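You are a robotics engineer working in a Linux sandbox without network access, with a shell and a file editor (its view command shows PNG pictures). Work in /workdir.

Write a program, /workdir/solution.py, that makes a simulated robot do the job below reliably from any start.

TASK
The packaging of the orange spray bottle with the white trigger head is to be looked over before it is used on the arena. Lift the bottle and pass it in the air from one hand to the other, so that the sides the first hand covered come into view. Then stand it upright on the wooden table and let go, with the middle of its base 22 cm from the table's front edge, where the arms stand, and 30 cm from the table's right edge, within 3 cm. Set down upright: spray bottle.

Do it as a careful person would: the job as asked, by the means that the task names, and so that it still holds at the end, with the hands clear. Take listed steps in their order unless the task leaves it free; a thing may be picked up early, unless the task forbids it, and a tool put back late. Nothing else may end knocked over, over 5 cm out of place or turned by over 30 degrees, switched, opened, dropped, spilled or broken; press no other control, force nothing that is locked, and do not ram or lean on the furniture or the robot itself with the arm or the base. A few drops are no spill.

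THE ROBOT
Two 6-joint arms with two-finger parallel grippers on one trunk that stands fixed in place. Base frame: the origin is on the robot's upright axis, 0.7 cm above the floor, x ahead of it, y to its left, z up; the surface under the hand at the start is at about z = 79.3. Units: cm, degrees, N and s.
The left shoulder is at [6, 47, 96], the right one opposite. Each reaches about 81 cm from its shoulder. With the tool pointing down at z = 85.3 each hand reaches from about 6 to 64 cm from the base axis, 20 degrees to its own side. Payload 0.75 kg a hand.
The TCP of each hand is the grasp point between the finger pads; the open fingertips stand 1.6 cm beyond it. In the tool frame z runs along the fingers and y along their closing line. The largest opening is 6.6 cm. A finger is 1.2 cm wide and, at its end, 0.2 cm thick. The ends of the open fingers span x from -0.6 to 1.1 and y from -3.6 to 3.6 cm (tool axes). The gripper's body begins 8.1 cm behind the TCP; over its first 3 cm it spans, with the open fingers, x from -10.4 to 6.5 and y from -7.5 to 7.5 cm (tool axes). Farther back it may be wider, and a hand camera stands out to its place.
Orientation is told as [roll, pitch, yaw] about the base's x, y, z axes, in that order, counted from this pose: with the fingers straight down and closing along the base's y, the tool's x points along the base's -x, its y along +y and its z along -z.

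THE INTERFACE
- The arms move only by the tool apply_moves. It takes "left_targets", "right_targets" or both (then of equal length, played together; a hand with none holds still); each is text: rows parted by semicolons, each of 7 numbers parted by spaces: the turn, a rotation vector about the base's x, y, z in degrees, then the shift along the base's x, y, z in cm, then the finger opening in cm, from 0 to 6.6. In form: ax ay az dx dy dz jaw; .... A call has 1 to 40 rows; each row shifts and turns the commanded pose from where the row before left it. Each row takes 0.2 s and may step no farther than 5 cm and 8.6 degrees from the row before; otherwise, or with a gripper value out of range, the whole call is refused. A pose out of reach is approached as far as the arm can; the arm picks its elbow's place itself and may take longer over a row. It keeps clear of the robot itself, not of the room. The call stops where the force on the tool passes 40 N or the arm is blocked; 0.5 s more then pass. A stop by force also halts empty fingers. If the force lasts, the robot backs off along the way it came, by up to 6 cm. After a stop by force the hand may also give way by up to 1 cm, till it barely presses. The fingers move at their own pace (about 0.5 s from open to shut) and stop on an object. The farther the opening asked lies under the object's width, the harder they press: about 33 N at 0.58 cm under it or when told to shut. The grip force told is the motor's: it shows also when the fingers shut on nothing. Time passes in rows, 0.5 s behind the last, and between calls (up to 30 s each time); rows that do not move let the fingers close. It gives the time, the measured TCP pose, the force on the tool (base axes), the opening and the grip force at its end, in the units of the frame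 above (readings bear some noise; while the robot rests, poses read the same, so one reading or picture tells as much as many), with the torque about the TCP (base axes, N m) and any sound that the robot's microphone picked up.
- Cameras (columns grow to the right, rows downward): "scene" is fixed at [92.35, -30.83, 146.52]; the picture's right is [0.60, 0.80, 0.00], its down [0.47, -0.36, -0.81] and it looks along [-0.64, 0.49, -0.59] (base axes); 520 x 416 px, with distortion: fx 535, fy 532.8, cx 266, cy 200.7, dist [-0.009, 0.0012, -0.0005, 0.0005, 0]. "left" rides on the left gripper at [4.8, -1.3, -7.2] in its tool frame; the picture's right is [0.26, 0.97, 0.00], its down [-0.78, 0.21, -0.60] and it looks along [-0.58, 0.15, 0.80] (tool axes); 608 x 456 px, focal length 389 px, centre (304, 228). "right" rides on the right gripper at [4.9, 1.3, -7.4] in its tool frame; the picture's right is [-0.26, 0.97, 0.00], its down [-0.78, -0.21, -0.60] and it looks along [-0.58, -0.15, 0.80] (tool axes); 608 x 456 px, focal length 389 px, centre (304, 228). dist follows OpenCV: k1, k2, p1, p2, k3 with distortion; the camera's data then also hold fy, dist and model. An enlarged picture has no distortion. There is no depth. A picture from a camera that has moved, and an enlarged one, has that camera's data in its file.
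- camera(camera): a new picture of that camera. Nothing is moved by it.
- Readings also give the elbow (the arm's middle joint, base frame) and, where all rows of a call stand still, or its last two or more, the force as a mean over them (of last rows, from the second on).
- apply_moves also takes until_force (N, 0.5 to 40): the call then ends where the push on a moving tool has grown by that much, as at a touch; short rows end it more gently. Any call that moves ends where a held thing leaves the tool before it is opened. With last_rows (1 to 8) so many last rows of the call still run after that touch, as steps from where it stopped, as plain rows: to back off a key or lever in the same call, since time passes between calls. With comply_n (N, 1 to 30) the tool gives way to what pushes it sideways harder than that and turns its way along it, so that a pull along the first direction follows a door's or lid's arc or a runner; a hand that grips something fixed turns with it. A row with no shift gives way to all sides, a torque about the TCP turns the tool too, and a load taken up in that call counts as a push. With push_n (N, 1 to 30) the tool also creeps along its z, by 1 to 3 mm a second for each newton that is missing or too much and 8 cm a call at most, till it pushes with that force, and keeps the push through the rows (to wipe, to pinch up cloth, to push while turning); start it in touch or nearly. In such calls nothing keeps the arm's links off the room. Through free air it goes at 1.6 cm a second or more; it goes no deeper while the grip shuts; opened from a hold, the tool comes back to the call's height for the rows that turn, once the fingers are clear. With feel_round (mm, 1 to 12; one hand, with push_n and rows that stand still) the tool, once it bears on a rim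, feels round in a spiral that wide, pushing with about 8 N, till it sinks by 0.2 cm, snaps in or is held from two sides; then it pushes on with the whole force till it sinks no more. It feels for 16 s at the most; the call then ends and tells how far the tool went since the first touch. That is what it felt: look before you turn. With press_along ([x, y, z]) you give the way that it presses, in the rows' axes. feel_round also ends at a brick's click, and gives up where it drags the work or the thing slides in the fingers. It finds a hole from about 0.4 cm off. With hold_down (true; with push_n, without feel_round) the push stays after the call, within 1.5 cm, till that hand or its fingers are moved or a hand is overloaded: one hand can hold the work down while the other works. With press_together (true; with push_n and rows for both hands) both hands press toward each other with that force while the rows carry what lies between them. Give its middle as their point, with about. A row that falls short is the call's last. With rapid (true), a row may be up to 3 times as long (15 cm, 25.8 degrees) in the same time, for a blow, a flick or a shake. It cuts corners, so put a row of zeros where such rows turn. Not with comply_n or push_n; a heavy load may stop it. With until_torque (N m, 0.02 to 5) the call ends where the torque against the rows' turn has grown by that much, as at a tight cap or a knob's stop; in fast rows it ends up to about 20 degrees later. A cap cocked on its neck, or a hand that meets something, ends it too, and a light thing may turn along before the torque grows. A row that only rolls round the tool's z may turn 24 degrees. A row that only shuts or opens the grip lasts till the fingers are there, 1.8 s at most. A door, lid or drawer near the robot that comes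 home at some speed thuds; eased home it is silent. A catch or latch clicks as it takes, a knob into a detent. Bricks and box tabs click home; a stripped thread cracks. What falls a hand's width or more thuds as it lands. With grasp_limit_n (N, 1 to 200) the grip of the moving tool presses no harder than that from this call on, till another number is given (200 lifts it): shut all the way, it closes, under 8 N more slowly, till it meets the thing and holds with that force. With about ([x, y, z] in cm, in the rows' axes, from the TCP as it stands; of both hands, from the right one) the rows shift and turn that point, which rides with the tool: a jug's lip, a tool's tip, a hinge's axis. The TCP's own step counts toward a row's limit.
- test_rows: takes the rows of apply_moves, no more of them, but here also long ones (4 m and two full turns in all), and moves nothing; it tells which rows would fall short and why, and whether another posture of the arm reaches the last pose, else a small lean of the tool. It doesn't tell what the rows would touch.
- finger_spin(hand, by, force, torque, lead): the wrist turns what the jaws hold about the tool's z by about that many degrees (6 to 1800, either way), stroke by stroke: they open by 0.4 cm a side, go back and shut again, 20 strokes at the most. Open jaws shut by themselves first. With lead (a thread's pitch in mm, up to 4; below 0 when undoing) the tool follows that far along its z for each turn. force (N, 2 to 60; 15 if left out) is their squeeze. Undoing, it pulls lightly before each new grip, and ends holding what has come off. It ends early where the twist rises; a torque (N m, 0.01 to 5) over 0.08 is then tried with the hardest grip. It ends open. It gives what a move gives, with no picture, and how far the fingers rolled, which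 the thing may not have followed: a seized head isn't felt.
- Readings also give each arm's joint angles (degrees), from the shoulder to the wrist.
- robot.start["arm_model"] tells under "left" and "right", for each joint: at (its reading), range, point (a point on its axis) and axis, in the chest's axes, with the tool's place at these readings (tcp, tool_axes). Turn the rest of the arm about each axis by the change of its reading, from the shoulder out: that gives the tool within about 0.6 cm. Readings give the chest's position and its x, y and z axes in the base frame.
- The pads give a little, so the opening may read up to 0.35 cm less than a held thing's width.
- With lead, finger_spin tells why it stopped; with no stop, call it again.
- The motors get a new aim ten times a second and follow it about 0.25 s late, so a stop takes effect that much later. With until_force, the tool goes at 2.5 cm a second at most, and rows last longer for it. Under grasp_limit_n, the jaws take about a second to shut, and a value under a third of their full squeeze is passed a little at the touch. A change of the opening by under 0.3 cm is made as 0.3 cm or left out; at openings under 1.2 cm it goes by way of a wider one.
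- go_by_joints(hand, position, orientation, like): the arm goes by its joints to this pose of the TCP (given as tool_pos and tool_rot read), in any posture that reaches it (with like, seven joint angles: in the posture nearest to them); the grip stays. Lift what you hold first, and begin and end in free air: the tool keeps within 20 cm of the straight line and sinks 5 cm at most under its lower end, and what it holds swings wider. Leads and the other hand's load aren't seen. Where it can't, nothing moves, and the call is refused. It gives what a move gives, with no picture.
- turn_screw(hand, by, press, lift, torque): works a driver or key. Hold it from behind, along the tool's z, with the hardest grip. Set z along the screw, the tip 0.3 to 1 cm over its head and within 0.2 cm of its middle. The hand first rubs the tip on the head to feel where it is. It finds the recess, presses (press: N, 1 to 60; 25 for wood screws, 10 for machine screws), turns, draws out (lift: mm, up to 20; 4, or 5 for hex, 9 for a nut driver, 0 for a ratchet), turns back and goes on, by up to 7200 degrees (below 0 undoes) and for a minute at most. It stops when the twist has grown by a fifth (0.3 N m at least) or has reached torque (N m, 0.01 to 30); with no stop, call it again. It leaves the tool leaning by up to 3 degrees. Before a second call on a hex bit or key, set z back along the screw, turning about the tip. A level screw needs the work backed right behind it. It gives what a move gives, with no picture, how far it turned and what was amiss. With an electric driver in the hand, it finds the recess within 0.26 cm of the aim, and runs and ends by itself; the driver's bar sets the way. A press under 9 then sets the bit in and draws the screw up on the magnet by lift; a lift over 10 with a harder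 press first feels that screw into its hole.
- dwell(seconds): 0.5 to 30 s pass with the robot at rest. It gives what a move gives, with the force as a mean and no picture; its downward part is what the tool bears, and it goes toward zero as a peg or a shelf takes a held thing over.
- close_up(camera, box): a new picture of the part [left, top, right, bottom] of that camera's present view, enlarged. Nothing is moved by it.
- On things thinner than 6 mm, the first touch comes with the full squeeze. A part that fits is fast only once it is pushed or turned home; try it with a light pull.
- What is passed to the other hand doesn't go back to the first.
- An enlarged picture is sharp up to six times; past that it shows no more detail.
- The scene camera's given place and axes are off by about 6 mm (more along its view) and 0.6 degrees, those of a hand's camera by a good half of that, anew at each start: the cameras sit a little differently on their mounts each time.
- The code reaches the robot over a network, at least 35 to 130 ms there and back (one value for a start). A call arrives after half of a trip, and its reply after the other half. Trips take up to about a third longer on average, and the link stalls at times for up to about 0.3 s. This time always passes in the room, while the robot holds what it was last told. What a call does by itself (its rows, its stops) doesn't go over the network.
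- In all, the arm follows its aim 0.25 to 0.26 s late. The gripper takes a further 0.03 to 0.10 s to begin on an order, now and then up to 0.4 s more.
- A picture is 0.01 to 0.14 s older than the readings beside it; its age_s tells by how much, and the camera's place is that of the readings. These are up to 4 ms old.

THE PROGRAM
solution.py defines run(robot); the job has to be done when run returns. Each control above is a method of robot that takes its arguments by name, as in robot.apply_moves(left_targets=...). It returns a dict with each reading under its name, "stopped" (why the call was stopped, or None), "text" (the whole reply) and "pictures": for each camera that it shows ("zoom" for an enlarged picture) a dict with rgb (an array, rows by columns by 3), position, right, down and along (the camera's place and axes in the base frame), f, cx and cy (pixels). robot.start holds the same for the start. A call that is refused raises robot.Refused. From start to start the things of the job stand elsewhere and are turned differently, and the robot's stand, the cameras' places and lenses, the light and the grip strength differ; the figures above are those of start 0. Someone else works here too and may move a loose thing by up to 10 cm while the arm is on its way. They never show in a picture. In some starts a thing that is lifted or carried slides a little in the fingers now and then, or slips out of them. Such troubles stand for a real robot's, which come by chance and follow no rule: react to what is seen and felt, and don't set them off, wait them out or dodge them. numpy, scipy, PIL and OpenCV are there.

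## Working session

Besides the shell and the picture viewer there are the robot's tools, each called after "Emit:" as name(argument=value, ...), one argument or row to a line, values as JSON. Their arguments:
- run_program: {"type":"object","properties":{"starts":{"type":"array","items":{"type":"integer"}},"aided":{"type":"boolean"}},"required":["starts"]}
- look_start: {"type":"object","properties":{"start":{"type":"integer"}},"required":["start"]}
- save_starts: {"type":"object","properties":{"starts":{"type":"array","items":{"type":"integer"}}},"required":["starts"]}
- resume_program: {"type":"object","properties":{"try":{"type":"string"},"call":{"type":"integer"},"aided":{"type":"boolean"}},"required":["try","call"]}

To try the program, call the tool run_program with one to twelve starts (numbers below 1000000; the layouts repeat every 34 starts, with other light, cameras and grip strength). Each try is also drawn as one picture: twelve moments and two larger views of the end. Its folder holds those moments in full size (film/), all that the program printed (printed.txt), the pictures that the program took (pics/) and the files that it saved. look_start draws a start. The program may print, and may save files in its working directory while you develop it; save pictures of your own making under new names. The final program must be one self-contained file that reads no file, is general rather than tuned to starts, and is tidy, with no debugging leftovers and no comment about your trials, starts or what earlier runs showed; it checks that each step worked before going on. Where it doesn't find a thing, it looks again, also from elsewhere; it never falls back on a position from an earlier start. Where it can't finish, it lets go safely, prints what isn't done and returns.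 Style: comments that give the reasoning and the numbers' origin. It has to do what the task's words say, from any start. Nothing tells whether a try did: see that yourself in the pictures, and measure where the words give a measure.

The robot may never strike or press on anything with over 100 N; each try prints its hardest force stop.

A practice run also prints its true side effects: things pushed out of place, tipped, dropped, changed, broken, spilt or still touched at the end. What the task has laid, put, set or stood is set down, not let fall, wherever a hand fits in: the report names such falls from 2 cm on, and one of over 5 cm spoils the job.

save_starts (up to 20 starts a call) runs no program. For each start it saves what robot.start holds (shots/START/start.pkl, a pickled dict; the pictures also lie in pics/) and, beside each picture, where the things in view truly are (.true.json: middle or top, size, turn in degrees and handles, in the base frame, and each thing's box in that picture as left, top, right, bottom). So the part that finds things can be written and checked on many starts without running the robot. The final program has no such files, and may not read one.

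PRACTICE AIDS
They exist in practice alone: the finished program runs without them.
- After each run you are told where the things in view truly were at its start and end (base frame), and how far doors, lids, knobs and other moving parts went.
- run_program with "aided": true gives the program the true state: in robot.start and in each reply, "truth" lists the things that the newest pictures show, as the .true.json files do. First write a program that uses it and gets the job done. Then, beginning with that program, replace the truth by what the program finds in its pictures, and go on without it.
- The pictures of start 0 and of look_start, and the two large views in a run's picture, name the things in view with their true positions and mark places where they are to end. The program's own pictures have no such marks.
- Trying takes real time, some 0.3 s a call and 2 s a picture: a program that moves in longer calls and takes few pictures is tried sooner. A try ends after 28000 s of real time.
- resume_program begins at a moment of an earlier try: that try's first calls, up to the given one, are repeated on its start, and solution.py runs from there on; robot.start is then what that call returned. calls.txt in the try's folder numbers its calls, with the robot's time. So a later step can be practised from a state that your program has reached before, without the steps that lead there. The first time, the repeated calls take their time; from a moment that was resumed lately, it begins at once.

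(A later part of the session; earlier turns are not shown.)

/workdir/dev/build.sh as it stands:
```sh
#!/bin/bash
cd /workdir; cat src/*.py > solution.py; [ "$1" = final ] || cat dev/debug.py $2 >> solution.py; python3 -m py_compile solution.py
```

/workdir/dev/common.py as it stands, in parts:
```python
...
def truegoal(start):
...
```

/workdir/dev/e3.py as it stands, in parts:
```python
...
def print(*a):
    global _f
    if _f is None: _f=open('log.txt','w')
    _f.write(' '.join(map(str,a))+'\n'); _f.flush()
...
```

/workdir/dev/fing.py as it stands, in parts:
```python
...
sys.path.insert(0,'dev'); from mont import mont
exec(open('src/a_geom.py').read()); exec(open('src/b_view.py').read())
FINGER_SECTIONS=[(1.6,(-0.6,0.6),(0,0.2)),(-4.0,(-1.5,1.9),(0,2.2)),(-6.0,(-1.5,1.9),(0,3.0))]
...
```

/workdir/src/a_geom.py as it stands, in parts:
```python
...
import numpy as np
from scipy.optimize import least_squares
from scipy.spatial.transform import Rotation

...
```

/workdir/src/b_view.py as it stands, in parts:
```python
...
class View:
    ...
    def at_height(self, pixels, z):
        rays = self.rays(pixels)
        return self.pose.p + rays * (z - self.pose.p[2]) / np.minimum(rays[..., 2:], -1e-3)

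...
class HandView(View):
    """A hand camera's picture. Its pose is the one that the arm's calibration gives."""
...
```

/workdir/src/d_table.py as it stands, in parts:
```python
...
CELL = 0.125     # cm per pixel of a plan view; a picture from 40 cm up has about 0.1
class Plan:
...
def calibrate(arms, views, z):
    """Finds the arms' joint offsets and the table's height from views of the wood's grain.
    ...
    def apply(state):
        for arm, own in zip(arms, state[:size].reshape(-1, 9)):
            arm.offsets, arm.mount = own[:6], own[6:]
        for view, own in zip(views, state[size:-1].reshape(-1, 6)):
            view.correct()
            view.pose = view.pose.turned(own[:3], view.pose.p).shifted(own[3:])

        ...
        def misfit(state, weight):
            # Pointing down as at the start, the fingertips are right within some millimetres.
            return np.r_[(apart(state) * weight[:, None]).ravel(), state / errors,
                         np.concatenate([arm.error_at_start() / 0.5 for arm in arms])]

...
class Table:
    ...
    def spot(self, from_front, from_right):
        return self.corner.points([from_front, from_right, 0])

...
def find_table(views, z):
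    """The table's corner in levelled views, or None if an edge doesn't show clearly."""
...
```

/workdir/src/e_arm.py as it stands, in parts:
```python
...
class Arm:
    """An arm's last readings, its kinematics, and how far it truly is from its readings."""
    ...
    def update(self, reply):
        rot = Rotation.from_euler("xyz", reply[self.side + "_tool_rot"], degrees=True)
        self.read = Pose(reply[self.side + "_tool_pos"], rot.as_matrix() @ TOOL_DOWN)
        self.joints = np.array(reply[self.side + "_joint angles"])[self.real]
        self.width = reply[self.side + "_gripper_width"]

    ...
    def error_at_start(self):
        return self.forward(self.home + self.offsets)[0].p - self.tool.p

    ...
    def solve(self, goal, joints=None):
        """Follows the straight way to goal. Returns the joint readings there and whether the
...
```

```bash
cd /workdir && cat src/d_table.py src/e_arm.py
```

```text
# ---------------------------------------------------------------- the table

CELL = 0.125     # cm per pixel of a plan view; a picture from 40 cm up has about 0.1


class Plan:
    """Pictures of a hand's camera, redrawn as seen from above on one grid."""

    def __init__(self, views, z):
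        spots = np.array([view.pose.p[:2] for view in views])
        self.low = spots.min(0) - 24
        self.x, self.y = np.meshgrid(*(np.arange(a, b, CELL) for a, b in zip(self.low, spots.max(0) + 24)))
        self.colour, self.grain, self.seen = [], [], []
        for view in views:
            pixels = view.project(np.dstack([self.x, self.y, np.full_like(self.x, z)]))[0]
            colour = np.log(sample(view.rgb, pixels) + 10)
            seen = (sample(view.free, pixels) > 0.99).astype(np.float32)
            # The band from 0.15 to 0.75 cm keeps the grain and drops noise, shadows and gloss.
            fine, broad = (blur(colour.mean(2) * seen, size) / np.maximum(blur(seen, size), 1e-3)
                           for size in (0.15, 0.75))
            self.colour.append(colour)
            self.seen.append(seen)
            self.grain.append(np.clip(fine - broad, -0.1, 0.1) * seen)

    def matches(self, reach):
        """Patches of 6 cm found in two views: (view, place, other view, place there)."""
        half, reach, found = int(3 / CELL), int(reach / CELL), []
        rim = half + reach
        whole = [cv2.erode(seen, np.ones((2 * half + 1,) * 2)) for seen in self.seen]
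        for row in range(rim, self.x.shape[0] - rim, half):
            for column in range(rim, self.x.shape[1] - rim, half):
                views = [k for k in range(len(whole)) if whole[k][row, column]]
                for a, b in combinations(views, 2):
                    patch = self.grain[a][row - half:row + half + 1, column - half:column + half + 1]
                    field = self.grain[b][row - rim:row + rim + 1, column - rim:column + rim + 1]
                    score = cv2.matchTemplate(field, patch, cv2.TM_CCOEFF_NORMED)
                    j, i = np.unravel_index(score.argmax(), score.shape)
                    if score[j, i] > 0.7 and 0 < min(i, j) and max(i, j) < 2 * reach:
                        shift = np.array([i + summit(score[j, i - 1:i + 2]),
                                          j + summit(score[j - 1:j + 2, i])]) - reach
                        place = self.low + CELL * np.array([column, row])
                        found.append((a, place, b, place + CELL * shift))
        return found


def blur(image, size):
    return cv2.GaussianBlur(image, (0, 0), size / CELL)


def summit(three):
    return 0.5 * (three[2] - three[0]) / max(2 * three[1] - three[0] - three[2], 1e-6)


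def calibrate(arms, views, z):
    """Finds the arms' joint offsets and the table's height from views of the wood's grain.

    Only with the right offsets and height does the grain fall on the same spot in all views.
    Arms and views get corrected. Returns the height, or None if too little was matched."""
    size = 9 * len(arms)
    # The wrist's joints are off the most; a camera sits some millimetres off its given place.
    # What the offsets don't explain (sag, play) is left to each view: 0.3 degrees and 0.1 cm.
    errors = np.r_[np.tile([1.5, 1, 1, 4, 2.5, 4] + [0.25] * 3, len(arms)),
                   np.tile([0.3] * 3 + [0.1] * 3, len(views)), 2.0]

    def apply(state):
        for arm, own in zip(arms, state[:size].reshape(-1, 9)):
            arm.offsets, arm.mount = own[:6], own[6:]
        for view, own in zip(views, state[size:-1].reshape(-1, 6)):
            view.correct()
            view.pose = view.pose.turned(own[:3], view.pose.p).shifted(own[3:])

    state = np.r_[np.concatenate([np.r_[arm.offsets, arm.mount] for arm in arms]),
                  np.zeros(6 * len(views) + 1)]
    # Views of like orientation lie within 2.5 cm of each other at once. The others come within
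    # that reach when the first round has told the offsets roughly.
    for reach in (2.5, 2.5, 0.8):
        apply(state)
        found = Plan(views, z + state[-1]).matches(reach)
        if len(found) < 40:
            return None
        owner = np.array([(a, b) for a, _, b, _ in found])
        pixels = np.array([[views[k].project(np.r_[place, z + state[-1]])[0]
                            for k, place in ((a, p), (b, q))] for a, p, b, q in found])

        def apart(state):
            apply(state)
            spots = np.zeros(pixels.shape)
            for k, view in enumerate(views):
                spots[owner == k] = view.at_height(pixels[owner == k], z + state[-1])[:, :2]
            return spots[:, 0] - spots[:, 1]

        def misfit(state, weight):
            # Pointing down as at the start, the fingertips are right within some millimetres.
            return np.r_[(apart(state) * weight[:, None]).ravel(), state / errors,
                         np.concatenate([arm.error_at_start() / 0.5 for arm in arms])]

        for noise in reach * np.array([0.4, 0.2, 0.1, 0.05]):      # false matches fade out
            weight = 1 / (noise * (1 + (apart(state) ** 2).sum(1) / (2 * noise) ** 2))
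            state = least_squares(misfit, state, args=(weight,), x_scale=errors, max_nfev=4).x
    calibrate.info = (state, owner, np.linalg.norm(apart(state), axis=1))
    apply(state)
    return z + state[-1]


class Table:
    """The top's front right corner as a pose: x runs away from the front edge, y from the right."""

    def __init__(self, corner):
        self.corner, self.z = corner, corner.p[2]

    def spot(self, from_front, from_right):
        return self.corner.points([from_front, from_right, 0])

    def measure(self, point):
        """(from the front edge, from the right edge, above the top)"""
        return self.corner.inverse().points(point)


def find_table(views, z):
    """The table's corner in levelled views, or None if an edge doesn't show clearly."""
    plan = Plan(views, z)
    grain, count = np.array(plan.grain), np.sum(plan.seen, 0)
    # The floor is as brown as the top, but only at the top's height do the views agree.
    squares = (grain ** 2).sum(0)
    agreement = blur(grain.sum(0) ** 2 - squares, 0.6) / (blur(squares * (count - 1), 0.6) + 1e-9)
    vote = ((agreement - 0.5) * (count > 1))[::4, ::4].ravel()
    cells = np.column_stack([plan.x[::4, ::4].ravel(), plan.y[::4, ::4].ravel()])
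    best = (0.0, None)
    for yaw in np.arange(-20.0, 20.1):
        local = cells @ turn([0, 0, yaw])[:2, :2]
        bins = [np.arange(a, b + 0.5, 0.5) for a, b in zip(local.min(0), local.max(0))]
        votes = np.histogram2d(*local.T, bins=bins, weights=vote)[0]
        inside = votes[::-1, ::-1].cumsum(0).cumsum(1)[::-1, ::-1]
        i, j = np.unravel_index(inside.argmax(), inside.shape)
        if inside[i, j] > best[0]:
            best = (inside[i, j], Pose(turn([0, 0, yaw]) @ [bins[0][i], bins[1][j], z], turn([0, 0, yaw])))
    if best[1] is None:
        return None

    # That outline is good to 2 cm. Near it, each edge is the sharpest straight step in colour.
    colour = sum(c * s[..., None] for c, s in zip(plan.colour, plan.seen)) / np.maximum(count, 1)[..., None]
    offsets, along = np.arange(-3, 4, CELL), np.arange(3, 34, 0.25)

    def edge(corner, axis):
        places = (corner.p[:2] + offsets[:, None, None] * corner.R[:2, axis]
                  + along[None, :, None] * corner.R[:2, 1 - axis] - plan.low) / CELL
        strip, seen = sample(colour, places), sample(count, places) > 0.99
        seen = seen[3:] & seen[:-3]
        steps = np.minimum(np.linalg.norm(strip[3:] - strip[:-3], axis=2), 0.4) * seen
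        strength = steps.sum(1) / np.maximum(seen.sum(1), 48)      # 12 cm of it must be in view
        return strength.max(), offsets[strength.argmax()] + 1.5 * CELL

    corners = [best[1].turned([0, 0, yaw], best[1].p) for yaw in np.arange(-5, 5.1, 0.25)]
    edges = np.array([[edge(corner, 0), edge(corner, 1)] for corner in corners])
    k = edges[:, :, 0].sum(1).argmax()
    find_table.info = (edges[k], agreement, colour)
    if edges[k, :, 0].min() < 0.18:      # the grain's own lines reach about 0.12
        return None
    return Table(Pose(corners[k].points([*edges[k, :, 1], 0]), corners[k].R))


# ---------------------------------------------------------------- the arms

class Arm:
    """An arm's last readings, its kinematics, and how far it truly is from its readings."""

    def __init__(self, side, start):
        self.side = side
        model = start["arm_model"][side]
        chest = Pose(start["chest position"], np.array(start["chest axes"]).T)
        self.real = [k for k, axis in enumerate(model["axis"]) if length(axis) > 0.5]
        self.home = np.array(model["at"])[self.real]
        self.limits = np.array(model["range"])[self.real]
        self.axes = np.array([unit(chest.R @ model["axis"][k]) for k in self.real])
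        self.pivots = chest.points(model["point"])[self.real]
        self.tool = chest @ Pose(model["tcp"], Rotation.from_matrix(np.array(model["tool_axes"]).T).as_matrix())
        self.offsets, self.mount = np.zeros(6), np.zeros(3)
        self.jaw = OPEN
        self.held = None          # the bottle's pose in the tool frame, while this hand has it
        self.update(start)

    def update(self, reply):
        rot = Rotation.from_euler("xyz", reply[self.side + "_tool_rot"], degrees=True)
        self.read = Pose(reply[self.side + "_tool_pos"], rot.as_matrix() @ TOOL_DOWN)
        self.joints = np.array(reply[self.side + "_joint angles"])[self.real]
        self.width = reply[self.side + "_gripper_width"]

    def forward(self, joints):
        """The tool's pose, and each joint's axis and a point on it."""
        link, axes, pivots = Pose(np.zeros(3), np.eye(3)), [], []
        for axis, pivot, angle in zip(self.axes, self.pivots, joints - self.home):
            axes.append(link.R @ axis)
            pivots.append(link.points(pivot))
            link = link.turned(axes[-1] * angle, pivots[-1])
        return link @ self.tool, np.array(axes), np.array(pivots)

    def correction(self, joints):
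        return self.forward(joints + self.offsets)[0] @ self.forward(joints)[0].inverse()

    def error_at_start(self):
        return self.forward(self.home + self.offsets)[0].p - self.tool.p

    @property
    def pose(self):
        return self.correction(self.joints) @ self.read

    def solve(self, goal, joints=None):
        """Follows the straight way to goal. Returns the joint readings there and whether the
        arm gets there."""
        joints = (self.joints if joints is None else joints) + self.offsets
        begin = self.forward(joints)[0]
        shift, swing = goal.p - begin.p, turn_vector(goal.R @ begin.R.T)
        count = int(max(length(shift) / 4, length(swing) / 6)) + 1
        for share in np.r_[np.repeat(np.arange(1, count + 1) / count, 2), np.ones(8)]:
            tool, axes, pivots = self.forward(joints)
            # The turn is weighted by the hand's length of 20 cm; damping calms a stretched arm.
            miss = np.r_[begin.p + share * shift - tool.p,
                         20 * np.radians(turn_vector(turn(share * swing) @ begin.R @ tool.R.T))]
            J = np.vstack([np.cross(axes, tool.p - pivots).T, 20 * axes.T])
            step = np.degrees(J.T @ np.linalg.solve(J @ J.T + np.eye(6), miss))
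            joints = np.clip(joints + step / max(1, abs(step).max() / 20), *self.limits.T)
        return joints - self.offsets, length(miss) < 0.3

    def slack(self, joints):
        """How far (degrees) a posture is from a joint's stop, a straight elbow or a straight wrist."""
        return min((joints - self.limits[:, 0]).min(), (self.limits[:, 1] - joints).min(),
                   joints[2] - 20, abs(joints[4]) - 5)
```

```bash
cd /workdir && cat src/f_job.py dev/debug.py dev/common.py
```

```text
# ---------------------------------------------------------------- the job

OPEN = 6.6
FROM_FRONT, FROM_RIGHT = 22.0, 30.0
TABLE_GUESS = 80.0
HIGH = 33.0
LIFT = 6.5
HEAD_GRIP = np.array([0.3, 0.0, 20.6])
NECK_GRIP = np.array([0.2, 0.0, 15.0])


class Trouble(Exception):
    """A step did not work out; the job looks at things anew."""


def standing(place, yaw):
    return Pose(place, turn([0, 0, yaw]))


def search(view, table):
    count, labels, stats, centres = cv2.connectedComponentsWithStats(view.orange.astype(np.uint8))
    best = None
    for k in 1 + np.argsort(-stats[1:, cv2.CC_STAT_AREA])[:4]:
        if stats[k, cv2.CC_STAT_AREA] < 80:
            break
        place = view.at_height(centres[k], table.z + BELLY[2]) - BELLY
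        for yaw in range(0, 360, 45):
            guess = standing(place, yaw)
            seen = Sighting(view, guess, (8, 8, 1.0), (2, 2, 30), centre_on_colours(view, guess, 5))
            if seen.edges > 40 and (best is None or seen.match * seen.cover > best.match * best.cover):
                best = seen
    return best


class Job:
    def __init__(self, robot):
        self.robot = robot
        self.left, self.right = self.arms = [Arm(side, robot.start) for side in ("left", "right")]
        self.table = None

    def play(self, rows, **options):
        texts = {arm.side + "_targets": "; ".join(" ".join("%.4f" % x for x in (*row, arm.jaw)) for row in own)
                 for arm, own in rows.items()}
        reply = self.robot.apply_moves(**texts, **options)
        for arm in self.arms:
            arm.update(reply)
        self.reply = reply
        return reply

    def move(self, goals, step=3.0, **options):
        ways = {}
        for arm, goal in goals.items():
            aim = arm.correction(arm.solve(goal)[0]).inverse() @ goal
            ways[arm] = np.r_[turn_vector(aim.R @ arm.read.R.T), aim.p - arm.read.p]
        count = max(int(max(length(way[3:]) / step, length(way[:3]) / (2.2 * step))) + 1 for way in ways.values())
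        shares = np.ones(count) if count < 3 else np.r_[0.5, np.ones(min(count, 38) - 1), 0.5]
        shares = np.r_[shares / shares.sum(), 0]
        return self.play({arm: np.outer(shares, way) for arm, way in ways.items()}, **options)

    def settle(self, arm, goal, step=3.0, within=0.25):
        for _ in range(5):
            self.move({arm: goal}, step)
            if length(arm.pose.p - goal.p) < within and length(turn_vector(arm.pose.R @ goal.R.T)) < 5 * within:
                break

    def set_jaw(self, arm, opening):
        arm.jaw = opening
        self.play({arm: np.zeros((3, 6))})

    def picture(self, arm=None):
        if arm is None:
            return View(self.robot.camera(camera="scene")["pictures"]["scene"])
        return HandView(self.robot.camera(camera=arm.side)["pictures"][arm.side], arm)

    def look(self, arm, guess, place_error, turn_error):
        view = self.picture(arm)
        tries = [Sighting(view, guess, place_error, turn_error, begin)
                 for begin in (guess, centre_on_colours(view, guess, 2 * np.max(place_error)))]
        return max(tries, key=lambda seen: seen.match * seen.cover)

    def survey(self):
        z = TABLE_GUESS + HIGH
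        self.move({arm: Pose([*arm.pose.p[:2], z], arm.pose.R) for arm in self.arms})
        views = []
        for left, right in (((32, 42, 35), (34, -20, 35)), ((44, 34, 35), (33, -31, 35)), ((34, 26, 35), (36, -41, 35)),
                            ((44, 18, 45), (46, -33, 35)), ((38, 26, 60), (44, -26, 55))):
            self.move({self.left: Pose([*left[:2], z], pointing(-90, left[2])),
                       self.right: Pose([*right[:2], z - 2], pointing(90, right[2]))})
            views += [self.picture(arm) for arm in self.arms]
        for place in ((44, -32, 24), (40, -20, 24)):
            self.move({self.right: Pose(np.add(place, TABLE_GUESS * UP), pointing(90, 85))})
            views.append(self.picture(self.right))
        z = calibrate(self.arms, views, TABLE_GUESS)
        self.views = views
        self.table = find_table([view for view in views if view.arm is self.right][:5], z)

    def run(self):
        left, right = self.arms
        self.survey()
        bottle = search(self.picture(), self.table).pose
        yaw = heading(bottle.R[:, 0])
        bottle = standing([*bottle.p[:2], self.table.z], yaw)
        for lean in (40, 50, 60, 70, 80):
            grip = Pose(HEAD_GRIP, pointing(180, lean))
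            joints, ok = left.solve((bottle @ grip).shifted(LIFT * UP))
            if ok and left.slack(joints) > 25:
                break
        for back in ((8, 0, 12), (2.5, 0, 5), (0, 0, 0)):
            self.settle(left, bottle @ grip.shifted(back), within=0.25 + 0.1 * back[2])
            bottle = self.look(left, bottle, 2.5, (3, 3, 10)).pose
        self.settle(left, bottle @ grip)
        self.set_jaw(left, 0)
        left.held = left.pose.inverse() @ self.look(left, bottle, 0.5, 3).pose
        self.move({left: left.pose.shifted(LIFT * UP)}, 1.5)
        left.held = left.pose.inverse() @ self.look(left, left.pose @ left.held, 0.7, 4).pose
        place = self.table.spot(15, self.table.measure([40, 8, 0])[1]) + LIFT * UP
        self.settle(left, standing(place, 90) @ left.held.inverse(), 2.0, 0.6)
        left.held = left.pose.inverse() @ self.look(left, left.pose @ left.held, 0.7, 4).pose
        bottle = left.pose @ left.held
        grip = Pose(NECK_GRIP, pointing(0, 85))
        for back in ((-13, 0, 5), (-5, 0, 2), (0, 0, 0)):
            self.settle(right, bottle @ grip.shifted(back), within=0.25 + 0.1 * back[2])
            bottle = self.look(right, bottle, 2.0, 5).pose
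        self.settle(right, bottle @ grip)
        self.set_jaw(right, 0)
        self.picture()
        self.set_jaw(left, OPEN)
        self.move({left: left.pose.shifted(bottle.R @ [6, 0, 8])})
        self.look(left, bottle, 2.0, 5)
        right.held = right.pose.inverse() @ self.look(right, bottle, 0.7, 4).pose
        goal = standing(self.table.spot(FROM_FRONT, FROM_RIGHT), 85)
        for height in (5, 2):
            self.settle(right, goal.shifted(height * UP) @ right.held.inverse(), 2.0, 0.4)
            right.held = right.pose.inverse() @ self.look(right, right.pose @ right.held, 0.7, 4).pose
        for _ in range(8):
            self.play({right: np.array([[0, 0, 0, 0, 0, -0.25]] * 2 + [[0] * 6] * 2)})
        self.look(right, right.pose @ right.held, 0.7, 4)
        self.set_jaw(right, OPEN)
        self.move({right: right.pose.shifted(goal.R @ [-7, 0, 0.5])}, 1.5)
        self.move({right: right.pose.shifted(goal.R @ [-6, 0, 7])})
        self.look(right, goal, 2, 5)
        self.picture()


def run(robot):
    Job(robot).run()


# ======== dev instrumentation (not in the final program)
import pickle as _pk, time as _t, traceback as _tb
np.set_printoptions(suppress=True, precision=1, linewidth=220)
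_F = open('log.txt', 'w'); _S = dict(n=0, truth=None, pics=[], calls=0, raw=None)
def _log(*a): _F.write(' '.join(map(str, a)) + '\n'); _F.flush()
def _tr():
    b = [t for t in _S['truth'] or [] if t['name'] == 'small spray bottle']
    if not b: return ''
    b = b[0]; n = turn([0, 0, b.get('yaw', 0) + 180])[:, 0]
    return 'TRUE mid %s foot %.1f yaw %.0f tilt %s' % (np.array(b['centre']) - .8 * n, b['foot_top_z'][0], wrap(b.get('yaw', 0) + 180), b.get('tilt'))
def _ps(p): return 'mid %s foot %.1f yaw %.0f tilt %s' % (p.points([0, 0, 11.25]), p.p[2], heading(p.R[:, 0]), turn_between(UP, p.R[:, 2])[:2])
class _R:
    def __init__(s, r): s.r = r; s.start = r.start; s.Refused = r.Refused
    def __getattr__(s, k):
        def f(**kw):
            o = getattr(s.r, k)(**kw); _S['calls'] += 1
            _S['truth'] = o.get('truth', _S['truth'])
            if k == 'camera': _S['raw'] = o['pictures'][kw['camera']]; _S['cam'] = kw['camera']
            if k == 'apply_moves':
                _S['last'] = {a: b for a, b in o.items() if a not in ('text', 'truth', 'pictures')}
                for h in ('left', 'right'):
                    if h + '_targets' in kw:
                        rows = np.array([r.split() for r in kw[h + '_targets'].split(';')], float)
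                        _log('#%d %.0fs' % (_S['calls'], o['time_s']), h[0], len(rows), rows[:, 3:6].sum(0), '->', np.array(o[h + '_tool_pos']), 'F', np.round(o.get(h + '_mean force', o[h + '_contact_force'])), 'w', o[h + '_gripper_width'], o[h + '_finger_force'], o['stopped'] or '', *[str(v) for a, v in o.items() if 'sound' in a or 'heard' in a])
            return o
        return f
def _wrap(name, after):
    old = getattr(Job, name)
    def new(self, *a, **k):
        o = old(self, *a, **k); after(self, o, *a); return o
    setattr(Job, name, new)
def _pic(self, v, arm=None):
    _S['pics'].append((_S['calls'], _S['cam'], _S['raw'], _S.get('last'), _S['truth'], arm and (arm.offsets.copy(), arm.mount.copy())))
def _draw(s, tag):
    v = s.view; im = v.rgb[..., ::-1].astype('u1').copy()
    for u in v.project(s.pose.points(outline(v, s.pose, 3)[0]))[0]: cv2.circle(im, tuple(np.round(u * 8).astype(int)), 6, (0, 255, 0), -1, shift=3)
    cv2.imwrite('fit_%03d_%s.jpg' % (_S['calls'], tag), im)
def _look(self, s, arm, guess, *a):
    _S.setdefault('looks', []).append((_S['calls'], guess.p, guess.R, a))
    if s is None: return _log('  look', _S['calls'], _S['cam'], 'NONE', _tr())
    _log('  look', _S['calls'], _S['cam'], s.edges, '%.2f %.2f' % (s.match, s.cover), _ps(s.pose), 'tcp', (s.pose.inverse() @ arm.pose).p if arm else '', '|', _tr()); _draw(s, _S['cam'])
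def _survey(self, o, *a):
    st, ow, d = calibrate.info
    _log('survey', st[:9], st[9:18], 'n', np.bincount(ow[d < .15].ravel()), 'of', len(d), 'edges', np.round(find_table.info[0].ravel(), 2).tolist())
    _log('GOAL', np.round(self.table.spot(22, 30), 2).tolist(), 'yaw %.1f' % heading(self.table.corner.R[:, 0])); _S['table'] = (self.table.corner.p, self.table.corner.R)
_wrap('picture', _pic); _wrap('look', _look); _wrap('survey', _survey)
_run = run
def run(robot):
    try: _run(_R(robot))
    except Exception: _log(_tb.format_exc()); raise
    finally: _pk.dump({k: _S.get(k) for k in ('pics', 'looks', 'table')} | {'start': robot.start}, open('log.pkl', 'wb'))
import pickle,sys,glob,json,time
sys.path.insert(0,'dev'); from mont import mont
for f in sorted(glob.glob('src/*.py')): exec(compile(open(f).read(),f,'exec'))
np.set_printoptions(suppress=True,precision=2,linewidth=200)
def toolof(c,r): return Pose(r[c+'_tool_pos'],Rotation.from_euler('xyz',r[c+'_tool_rot'],degrees=True).as_matrix()@TOOL_DOWN)
def viewof(l):
    c,p,r,T=l
    return View(p,toolof(c,r),r[c+'_gripper_width']) if c in('left','right') else View(p)
def truebottle(T):
    b=[t for t in T if t['name']=='small spray bottle'][0]
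    R=turn([0,0,b['yaw']+180]); return Pose(np.r_[b['centre'][:2],b['foot_top_z'][0]]-0.9*R[:,0],R)
def overlay(v,pose,col=(0,255,0),im=None):
    im=v.rgb[...,::-1].astype('u1').copy() if im is None else im
    P,N,C=outline(v,pose,3)
    for u in v.project(pose.points(P))[0]: cv2.circle(im,tuple(np.round(u*8).astype(int)),6,col,-1,shift=3)
    return im
def truegoal(start):
    # goal relative to the dials/trophy is fixed; use the strip plus a finer yaw from far-apart things
    s=start%34
    T={t['name']:t for k in (s,s+34) if k<40 for t in json.load(open(f'shots/{k}/pics/000_scene.true.json'))['things']}
    if 'trophy cup' in T and 'table front strip' in T:
        d=np.array(T['trophy cup']['centre'][:2])-T['table front strip']['top'][:2]
        yaw=heading(d)-heading([20.2,-44.9])
    else: yaw=T['small spray bottle']['yaw']+90
    R=turn([0,0,yaw])
    if 'table front strip' in T: return np.array(T['table front strip']['top'][:2])+R[:2,:2]@[8.2,-45],yaw
    if 'trophy cup' in T: return np.array(T['trophy cup']['centre'][:2])+R[:2,:2]@[-12,-.1],yaw
    return np.array([np.nan,np.nan]),yaw
```

```bash
cd /workdir && cat > dev/s1.py <<'E'
exec(open('dev/common.py').read())
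d=sys.argv[1]; L=pickle.load(open(d+'/log.pkl','rb')); st=int(d.split('start')[1])
arms={s:Arm(s,L['start']) for s in('left','right')}
views=[]
for call,cam,raw,last,T,_ in L['pics'][:12]:
    arms[cam].update(last); views.append(HandView(raw,arms[cam]))
t=time.time(); z=calibrate(list(arms.values()),views,80.); print(z,time.time()-t, calibrate.info[0][:18])
print([t for t in L['start'].get('truth',[]) if 'bottle' in t['name']])
T=find_table([v for v in views if v.arm.side=='right'][:5],z)
e,ag,col=find_table.info; print(e, T and T.spot(22,30), truegoal(st))
cv2.imwrite('/tmp/a.png',np.hstack([(np.exp(col)-10).clip(0,255)[...,::-1],np.dstack([ag.clip(0,1)*255]*3)]).astype('u1'))
cv2.imwrite('/tmp/b.png',np.vstack([np.hstack([cv2.resize(v.rgb[...,::-1],None,fx=.5,fy=.5) for v in views[k:k+4]]) for k in (0,4,8)]).astype('u1'))
E
python3 dev/s1.py runs/008_start15
```

```text
80.29806599898292 19.285476446151733 [-0.45  0.04  0.32  1.11  1.42  0.41  0.26 -0.04  0.25  2.26  1.21 -1.65 -5.03  0.42  2.85 -0.28  0.07 -0.04]
[{'name': 'small spray bottle', 'centre': [36.9, 13.5, 90.8], 'size': [9.9, 5.2, 22.5], 'yaw': -84.0, 'tilt': 0, 'foot_top_z': [79.6, 102.0]}, {'name': 'small spray bottle trigger', 'centre': [36.6, 16.5, 97.6], 'handles': [[36.6, 17.2, 97.1]], 'moves': 'turns', 'axis': [-1.0, -0.1, 0.0], 'pivot': [36.7, 16.1, 99.9], 'now': -0.0, 'shut_open': [0.0, 20.0]}]
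[[0.18 1.44]
 [0.22 0.06]] None (array([48.97, -5.74]), 5.363608467048337)
```

View /tmp/a.png

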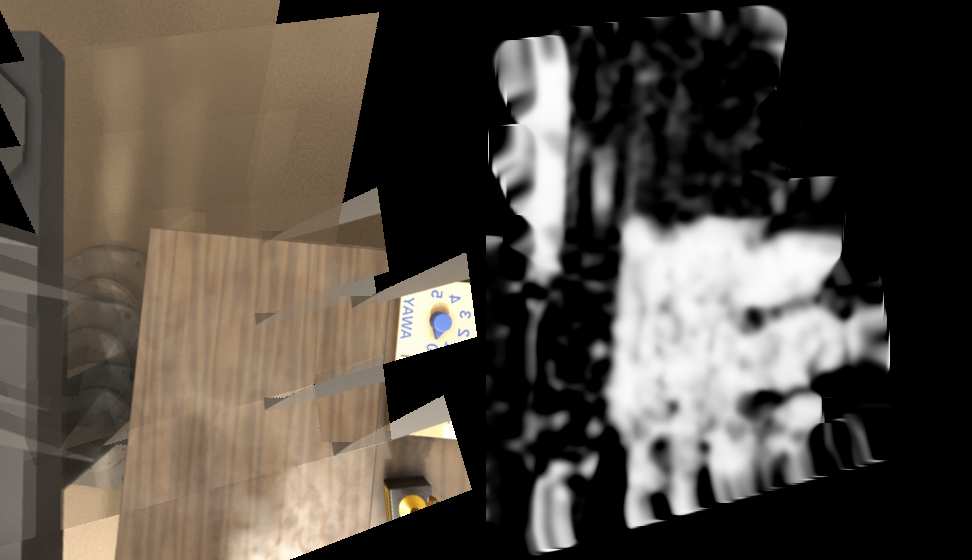

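View /tmp/b.png

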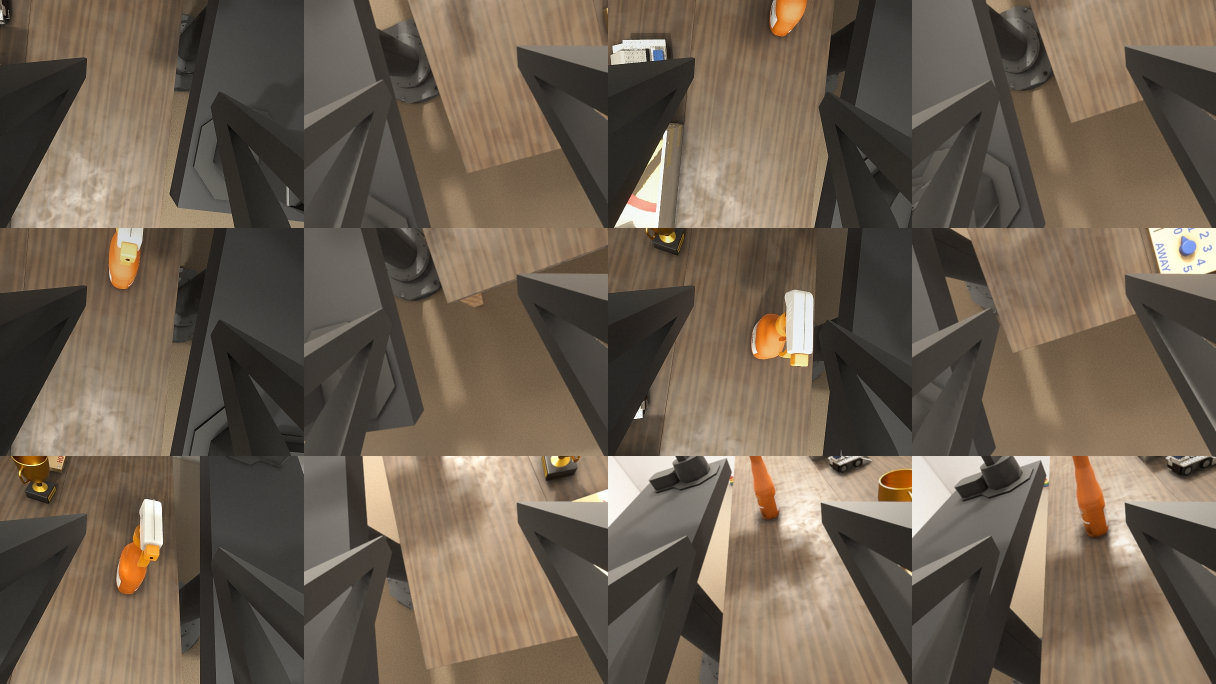

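```bash
cd /workdir && python3 - <<'E'
s=open('src/d_table.py').read()
a=s.index("        def apart(state):"); b=s.index("    calibrate.info")
s=s[:a]+'''        def misfit(state):
            apply(state)
            spots = np.zeros(pixels.shape)
            for k, view in enumerate(views):
                spots[owner == k] = view.at_height(pixels[owner == k], z + state[-1])[:, :2]
            # Pointing down as at the start, the fingertips are right within some millimetres.
            return np.r_[(spots[:, 0] - spots[:, 1]).ravel(), state / errors,
                         np.concatenate([arm.error_at_start() / 0.5 for arm in arms])]

        miss, step = misfit(state), np.zeros(len(state))
        J = np.column_stack([(misfit(state + nudge) - miss) / 1e-3 for nudge in 1e-3 * np.eye(len(state))])
        weight = np.ones(len(miss))
        for noise in reach * np.repeat([0.4, 0.2, 0.1, 0.05], 2):      # false matches fade out
            apart = np.linalg.norm((miss + J @ step)[:2 * len(found)].reshape(-1, 2), axis=1)
            weight[:2 * len(found)] = np.repeat(1 / (noise * (1 + (apart / (2 * noise)) ** 2)) ** 2, 2)
            step = -np.linalg.solve(J.T * weight @ J, J.T @ (weight * miss))
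        state = state + step
'''+s[b:]
s=s.replace("np.linalg.norm(apart(state), axis=1))\n    apply","apart)\n    apply")
s=s.replace("for reach in (2.5, 2.5, 0.8):","for reach in (2.5, 2.5, 1.5, 0.8):")
a=s.index("        strength = steps.sum(1)"); b=s.index("    corners = [best[1]")
s=s[:a]+'''        strength = steps.sum(1) / np.maximum(seen.sum(1), 48)      # 12 cm of it must be in view
        # A line of the grain has more such lines outside it (0.6 to 2 cm); the edge has none.
        merit = [strength[k] - strength[k - 16:k - 4].mean() for k in range(16, len(strength))]
        return max(merit), offsets[16 + np.argmax(merit)] + 1.5 * CELL

'''+s[b:]
s=s.replace("np.arange(-3, 4, CELL)","np.arange(-5, 4, CELL)").replace("< 0.18:      # the grain's own lines reach about 0.12","< 0.07:      # the grain's own lines stay under this")
open('src/d_table.py','w').write(s)
s=open('src/a_geom.py').read().replace("from scipy.optimize import least_squares\n","")
open('src/a_geom.py','w').write(s)
E
python3 dev/s1.py runs/008_start15; nproc; dev/build.sh
```

```text
79.99625479786864 8.511047601699829 [-0.56 -0.03 -0.04  1.41  1.72 -0.07  0.12 -0.03  0.24  2.57 -0.22  0.04 -6.37 -0.37  2.5  -0.68  0.1   0.2 ]
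[{'name': 'small spray bottle', 'centre': [36.9, 13.5, 90.8], 'size': [9.9, 5.2, 22.5], 'yaw': -84.0, 'tilt': 0, 'foot_top_z': [79.6, 102.0]}, {'name': 'small spray bottle trigger', 'centre': [36.6, 16.5, 97.6], 'handles': [[36.6, 17.2, 97.1]], 'moves': 'turns', 'axis': [-1.0, -0.1, 0.0], 'pivot': [36.7, 16.1, 99.9], 'now': -0.0, 'shut_open': [0.0, 20.0]}]
[[0.09 1.56]
 [0.13 0.19]] [48.82 -5.95 80.  ] (array([48.97, -5.74]), 5.363608467048337)
2
```

Emit:
run_program(
  starts=[15],
  aided=true,
)

```text
start 15: the program ran to its end; ended at 93 s after 84 calls; force stops 2, the hardest at 40 N; side effects: none; picture: runs/009_start15/film.png
truly, at the start (base frame, cm): small spray bottle middle [36.9, 13.5, 90.8], turned -84.0 degrees; table front strip top [36.6, 38.3, 79.6], turned -84.0 degrees; small spray bottle trigger middle [36.6, 16.5, 97.6], turned to -0.0 degrees (shut 0.0, open 20.0); blue armour brick middle [58.3, 27.9, 83.7], turned 16.0 degrees; white flipper toy robot rear wheels middle [58.7, 28.0, 80.7], turned to -0.0 degrees (shut 0.0, open 360.0); trophy cup middle [60.9, -4.5, 84.8], turned -94.0 degrees; white flipper toy robot middle [62.2, 29.0, 81.5], turned 16.0 degrees; grey scoop of the white robot middle [63.9, 29.4, 82.0], turned to -0.0 degrees (shut 0.0, open 70.0); red score dial middle [63.9, -17.0, 81.3], turned to 0.0 degrees (shut 0.0, open 200.0); blue score dial middle [64.8, -26.1, 81.3], turned to 0.0 degrees (shut 0.0, open 200.0)
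truly, at the end (base frame, cm): small spray bottle middle [48.8, 1.7, 90.8], turned -98.0 degrees; table front strip top [36.6, 38.3, 79.6], turned -84.0 degrees; small spray bottle trigger middle [49.3, 4.7, 97.6], turned to -0.0 degrees (shut 0.0, open 20.0); red score dial middle [63.9, -17.0, 81.3], turned to 0.0 degrees (shut 0.0, open 200.0); trophy cup middle [60.9, -4.5, 84.8], turned -94.0 degrees; blue score dial middle [64.8, -26.1, 81.3], turned to 0.0 degrees (shut 0.0, open 200.0); blue armour brick middle [58.3, 27.9, 83.7], turned 16.0 degrees; white flipper toy robot rear wheels middle [58.7, 28.0, 80.7], turned to -0.0 degrees (shut 0.0, open 360.0); index card middle [79.0, -19.8, 79.6], turned -81.0 degrees; white flipper toy robot middle [62.2, 29.0, 81.5], turned 16.0 degrees; grey scoop of the white robot middle [63.9, 29.4, 82.0], turned to -0.0 degrees (shut 0.0, open 70.0); white flipper toy robot front wheels middle [62.9, 29.1, 80.7], turned to -0.0 degrees (shut 0.0, open 360.0)
truly, parts that move: small spray bottle trigger turns from 0 (shut) to 20 (open) degrees: -0 at the start, -0 to -0 on the way, -0 at the end; white flipper toy robot rear wheels turns from 0 (shut) to 360 (open) degrees: -0 at the start, -0 to -0 on the way, -0 at the end; grey scoop of the white robot turns from 0 (shut) to 70 (open) degrees: -0 at the start, -0 to -0 on the way, -0 at the end; red score dial turns from 0 (shut) to 200 (open) degrees: 0 at the start, 0 to 0 on the way, 0 at the end; blue score dial turns from 0 (shut) to 200 (open) degrees: 0 at the start, 0 to 0 on the way, 0 at the end; white flipper toy robot front wheels turns from 0 (shut) to 360 (open) degrees: -0 at the start, -0 to -0 on the way, -0 at the end
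```

```bash
cd /workdir && tail -n +15 runs/009_start15/log.txt | cut -c1-260
```

```text
survey [-0.5 -0.  -0.   1.3  1.7 -0.   0.2 -0.   0.2] [ 2.6 -0.3  0.1 -6.3 -0.4  2.5 -0.7  0.1  0.2] n [102  96 148  80 124  34 100  71 111 159 191 150] of 818 edges [0.09, 1.19, 0.14, 0.81]
GOAL [48.79, -5.75, 80.08] yaw 3.0
#22 30s l 6 [-4.1 -4.1 -0.2] -> [ 34.1  21.6 112.1] F [ 2.  1. -6.] w 6.6 0.1 
  look 23 left 64 0.38 0.35 mid [37.1 12.8 93.5] foot 82.3 yaw 97 tilt [-0.2  5.2] tcp [ 9.4  3.9 29.7] | TRUE mid [37.  12.7 90.8] foot 79.6 yaw 96 tilt 0
#24 32s l 5 [ 4.3 -6.1 -4.5] -> [ 38.   15.9 108.5] F [-11.   9.  -6.] w 6.6 0.1 
#25 33s l 2 [ 0.5 -0.3 -0.8] -> [ 38.4  15.3 107.7] F [-11.   5.  -5.] w 6.6 0.0 
  look 26 left 185 0.97 0.93 mid [36.6 12.3 91.6] foot 80.4 yaw 96 tilt [-0.8  0.2] tcp [ 2.8 -1.6 27.5] | TRUE mid [37.  12.7 90.8] foot 79.6 yaw 96 tilt 0
#27 35s l 5 [-1.4 -2.7 -6.8] -> [ 37.5  12.7 101.5] F [ 3. -1.  7.] w 6.6 0.0 
#28 36s l 2 [-0.4 -0.1 -0.6] -> [ 37.1  12.6 100.9] F [ 2. -0.  7.] w 6.6 0.0 
  look 29 left 165 0.78 0.95 mid [36.5 12.4 91.2] foot 80.0 yaw 96 tilt [-0.7 -0.8] tcp [ 0.2 -0.3 21.1] | TRUE mid [37.  12.7 90.8] foot 79.6 yaw 96 tilt 0
#30 37s l 2 [-0.3  0.1 -0.5] -> [ 36.7  12.7 100.2] F [ 5. -2.  6.] w 6.6 0.0 
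#31 38s l 2 [0.  0.  0.3] -> [ 36.8  12.7 100.1] F [ 7. -3.  4.] w 6.6 0.0 
#32 39s l 2 [-0.   0.   0.4] -> [ 36.6  12.6 100. ] F [10. -7.  1.] w 6.6 0.1 
#33 40s l 2 [0.1 0.1 0.5] -> [36.5 12.6 99.9] F [-2.  0. -9.] w 6.6 0.1 
#34 41s l 2 [0.2 0.  0.5] -> [ 36.7  12.7 100.2] F [ 1. -2. -6.] w 6.6 0.1 
#35 42s l 3 [0. 0. 0.] -> [ 36.8  12.7 100.3] F [-0. -1. -4.] w 2.38 32.8 
  look 36 left 62 0.90 0.84 mid [36.7 12.5 91.5] foot 80.2 yaw 96 tilt [ 0.4 -0.5] tcp [ 0.4  0.1 20.2] | TRUE mid [37.1 12.7 90.8] foot 79.6 yaw 96 tilt 0
#37 45s l 7 [ 0.  -0.1  6.5] -> [ 37.1  12.6 106.3] F [-3.  2. -4.] w 0.0 25.9 stopped in row 6 (left hand): the held thing left the tool; the commanded pose is now the measured one
  look 38 left 0 0.00 0.00 mid [37.  12.5 97.4] foot 86.1 yaw 96 tilt [ 0.8 -0.7] tcp [ 0.4  0.1 20.2] | TRUE mid [36.8 13.2 90.8] foot 79.6 yaw 96 tilt 0
#39 47s l 6 [ 4.2 -4.3  0.4] -> [ 41.3   8.3 106.7] F [-15.   8.  -7.] w 0.0 25.5 
  look 40 left 0 0.00 0.00 mid [41.   8.1 97.9] foot 86.7 yaw 90 tilt [-0.3  0. ] tcp [ 0.4  0.1 20.2] | TRUE mid [36.8 13.2 90.8] foot 79.6 yaw 96 tilt 0
#41 49s r 8 [ 3.7 13.9  5.3] -> [ 43.7  -6.5 108. ] F [-12.  -8.  -0.] w 6.6 0.1 
  look 42 right 40 0.20 0.62 mid [37.3  8.2 97.6] foot 86.4 yaw 91 tilt [1.1 2.9] tcp [-12.9  -2.9  20.6] | TRUE mid [36.8 13.2 90.8] foot 79.6 yaw 96 tilt 0
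#43 51s r 6 [-2.7  8.3 -3.5] -> [ 40.9   1.8 104.5] F [-10. -10.   2.] w 6.6 0.0 
  look 44 right 36 0.20 0.59 mid [36.7  9.3 97.7] foot 86.4 yaw 91 tilt [2.7 2.2] tcp [-5.8 -0.5 17.2] | TRUE mid [36.8 13.2 90.8] foot 79.6 yaw 96 tilt 0
#45 53s r 5 [-0.5  6.1 -2. ] -> [ 40.7   8.  102.5] F [-10. -13.   2.] w 6.6 0.1 
#46 54s r 2 [-0.2 -0.1 -0. ] -> [ 40.6   8.  102.5] F [-6. -6.  4.] w 6.6 0.0 
  look 47 right 35 0.23 0.48 mid [36.5  9.3 97.8] foot 86.6 yaw 93 tilt [0.9 3.3] tcp [ 0.2 -0.3 14.9] | TRUE mid [36.8 13.2 90.8] foot 79.6 yaw 96 tilt 0
#48 55s r 2 [-0.3  0.1  0.2] -> [ 40.    8.2 102.2] F [ -9. -10.  -0.] w 6.6 0.1 
#49 56s r 2 [ 0.2 -0.1  0.5] -> [ 40.1   8.1 102.2] F [-7. -7. -2.] w 6.6 0.1 
#50 57s r 2 [ 0.1 -0.   0.5] -> [ 40.3   8.1 102.5] F [-6. -6. -3.] w 6.6 0.1 
#51 58s r 2 [-0.1 -0.   0.3] -> [ 40.3   8.1 102.5] F [ 3.  2. -5.] w 6.6 0.0 
#52 59s r 2 [-0.1 -0.1  0.3] -> [ 40.3   8.1 102.5] F [ 2.  3. -4.] w 6.6 0.1 
#53 60s r 3 [0. 0. 0.] -> [ 40.4   8.1 102.5] F [ 2.  3. -2.] w 2.38 33.0 
#55 62s l 3 [0. 0. 0.] -> [ 41.3   8.3 106.8] F [-14.  10.  -6.] w 6.6 0.0 
#56 64s l 6 [0.2 5.9 8.1] -> [ 42.   13.7 113.3] F [-0. -2. -8.] w 6.6 0.0 
  look 57 left 125 0.75 0.82 mid [36.4 12.9 91.8] foot 80.6 yaw 92 tilt [-0.3  2.3] tcp [ 0.8 -4.3 33.1] | TRUE mid [36.8 13.3 90.8] foot 79.5 yaw 91 tilt 1
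  look 58 right 12 0.13 0.22 mid [36.7  9.3 97.7] foot 86.5 yaw 93 tilt [1.2 3.6] tcp [ 0.3  0.  14.9] | TRUE mid [36.8 13.3 90.8] foot 79.5 yaw 91 tilt 1
#59 67s r 12 [ 11.4 -15.6  -1.2] -> [ 51.4  -7.1 102.6] F [4. 6. 0.] w 2.38 32.8 
#60 68s r 2 [ 0.4 -0.4 -1.3] -> [ 51.5  -7.3 102.6] F [0. 3. 5.] w 2.38 32.8 
#61 69s r 2 [ 0.2 -0.1 -1.3] -> [ 51.9  -7.6 102.5] F [-5. -0.  9.] w 2.45 33.1 
#62 70s r 2 [-0.1  0.2 -1.2] -> [ 51.9  -7.7 102.5] F [ 3.  2. 16.] w 2.45 32.9 
#63 71s r 2 [-0.1  0.2 -1.2] -> [ 52.   -7.7 102.5] F [ 0. -0. 19.] w 2.45 33.1 
  look 64 right 17 0.20 0.50 mid [49.2 -5.7 97.4] foot 86.1 yaw 84 tilt [ 0.6 -1.5] tcp [ 0.1  0.  14.9] | TRUE mid [49.  -0.6 91.2] foot 79.3 yaw 85 tilt 8
#65 73s r 5 [-0.1 -0.  -4.1] -> [ 52.2  -7.7 101.8] F [-6. -3. 38.] w 2.52 32.7 
#66 74s r 3 [-0.3 -0.  -3.5] -> [ 52.3  -7.6 100.2] F [-3. -1.  1.] w 2.48 32.8 stopped in row 3 (right hand): the force on the tool passed its limit at 40 N (the readings are from after the stop); the commanded pose is now the measured one
#67 75s r 2 [-0.4 -0.1 -1.9] -> [ 52.   -7.7 100.2] F [7. 5. 3.] w 2.45 33.1 
#68 76s r 2 [-0.1 -0.  -1.8] -> [ 51.8  -7.8 100.1] F [-4.  0. 13.] w 2.45 33.9 
#69 77s r 2 [ 0.1  0.1 -1.8] -> [ 51.8  -7.7 100.1] F [-12.  -6.  18.] w 2.45 32.5 
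  look 70 right 8 0.09 0.31 mid [49.4 -5.6 95. ] foot 83.8 yaw 86 tilt [ 1.6 -0.7] tcp [ 0.1  0.7 15. ] | TRUE mid [49.  -0.7 91.2] foot 79.3 yaw 84 tilt 8
#71 78s r 4 [ 0.   0.  -0.5] -> [ 51.8  -7.7 100.1] F [-12.  -6.  22.] w 2.45 33.2 
#72 80s r 4 [ 0.   0.  -0.5] -> [ 51.8  -7.7 100.1] F [-15.  -6.  26.] w 2.45 32.8 
#73 81s r 4 [ 0.   0.  -0.5] -> [ 51.9  -7.7 100. ] F [-12.  -5.  29.] w 2.45 32.6 
#74 83s r 4 [ 0.   0.  -0.5] -> [ 52.   -7.6 100. ] F [-16.  -7.  31.] w 2.45 32.7 
#75 84s r 4 [ 0.   0.  -0.5] -> [ 52.   -7.6 100. ] F [-17.  -8.  33.] w 2.48 33.4 
#76 85s r 4 [ 0.   0.  -0.5] -> [ 52.1  -7.7 100. ] F [-14.  -6.  35.] w 2.48 33.1 
#77 86s r 4 [ 0.   0.  -0.5] -> [ 52.1  -7.6 100. ] F [-2. -0.  0.] w 2.48 33.1 stopped in row 2 (right hand): the force on the tool passed its limit at 40 N (the readings are from after the stop); the commanded pose is now the measured one
#78 88s r 4 [ 0.   0.  -0.5] -> [ 52.1  -7.5 100. ] F [-1.  1.  3.] w 2.48 32.5 
  look 79 right 9 0.10 0.29 mid [49.8 -5.1 95. ] foot 83.8 yaw 86 tilt [ 4.1 -1.7] tcp [-0.   0.8 15. ] | TRUE mid [49.2 -0.5 91.2] foot 79.3 yaw 83 tilt 8
#80 89s r 3 [0. 0. 0.] -> [ 52.1  -7.6 100. ] F [0. 1. 3.] w 6.6 0.0 
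#81 91s r 7 [-0.8 -7.   0.6] -> [ 51.4 -14.4  99. ] F [14.  7. -7.] w 6.6 0.0 
#82 93s r 6 [-1.  -5.9  7.3] -> [ 50.9 -20.4 106.6] F [16.  4. -4.] w 6.6 0.1 
  look 83 right 124 0.65 0.73 mid [48.4  0.3 91.4] foot 80.2 yaw 83 tilt [-0.2  0.9] tcp [-18.5  -2.   24.8] | TRUE mid [48.8  0.8 90.8] foot 79.5 yaw 82 tilt 1
```

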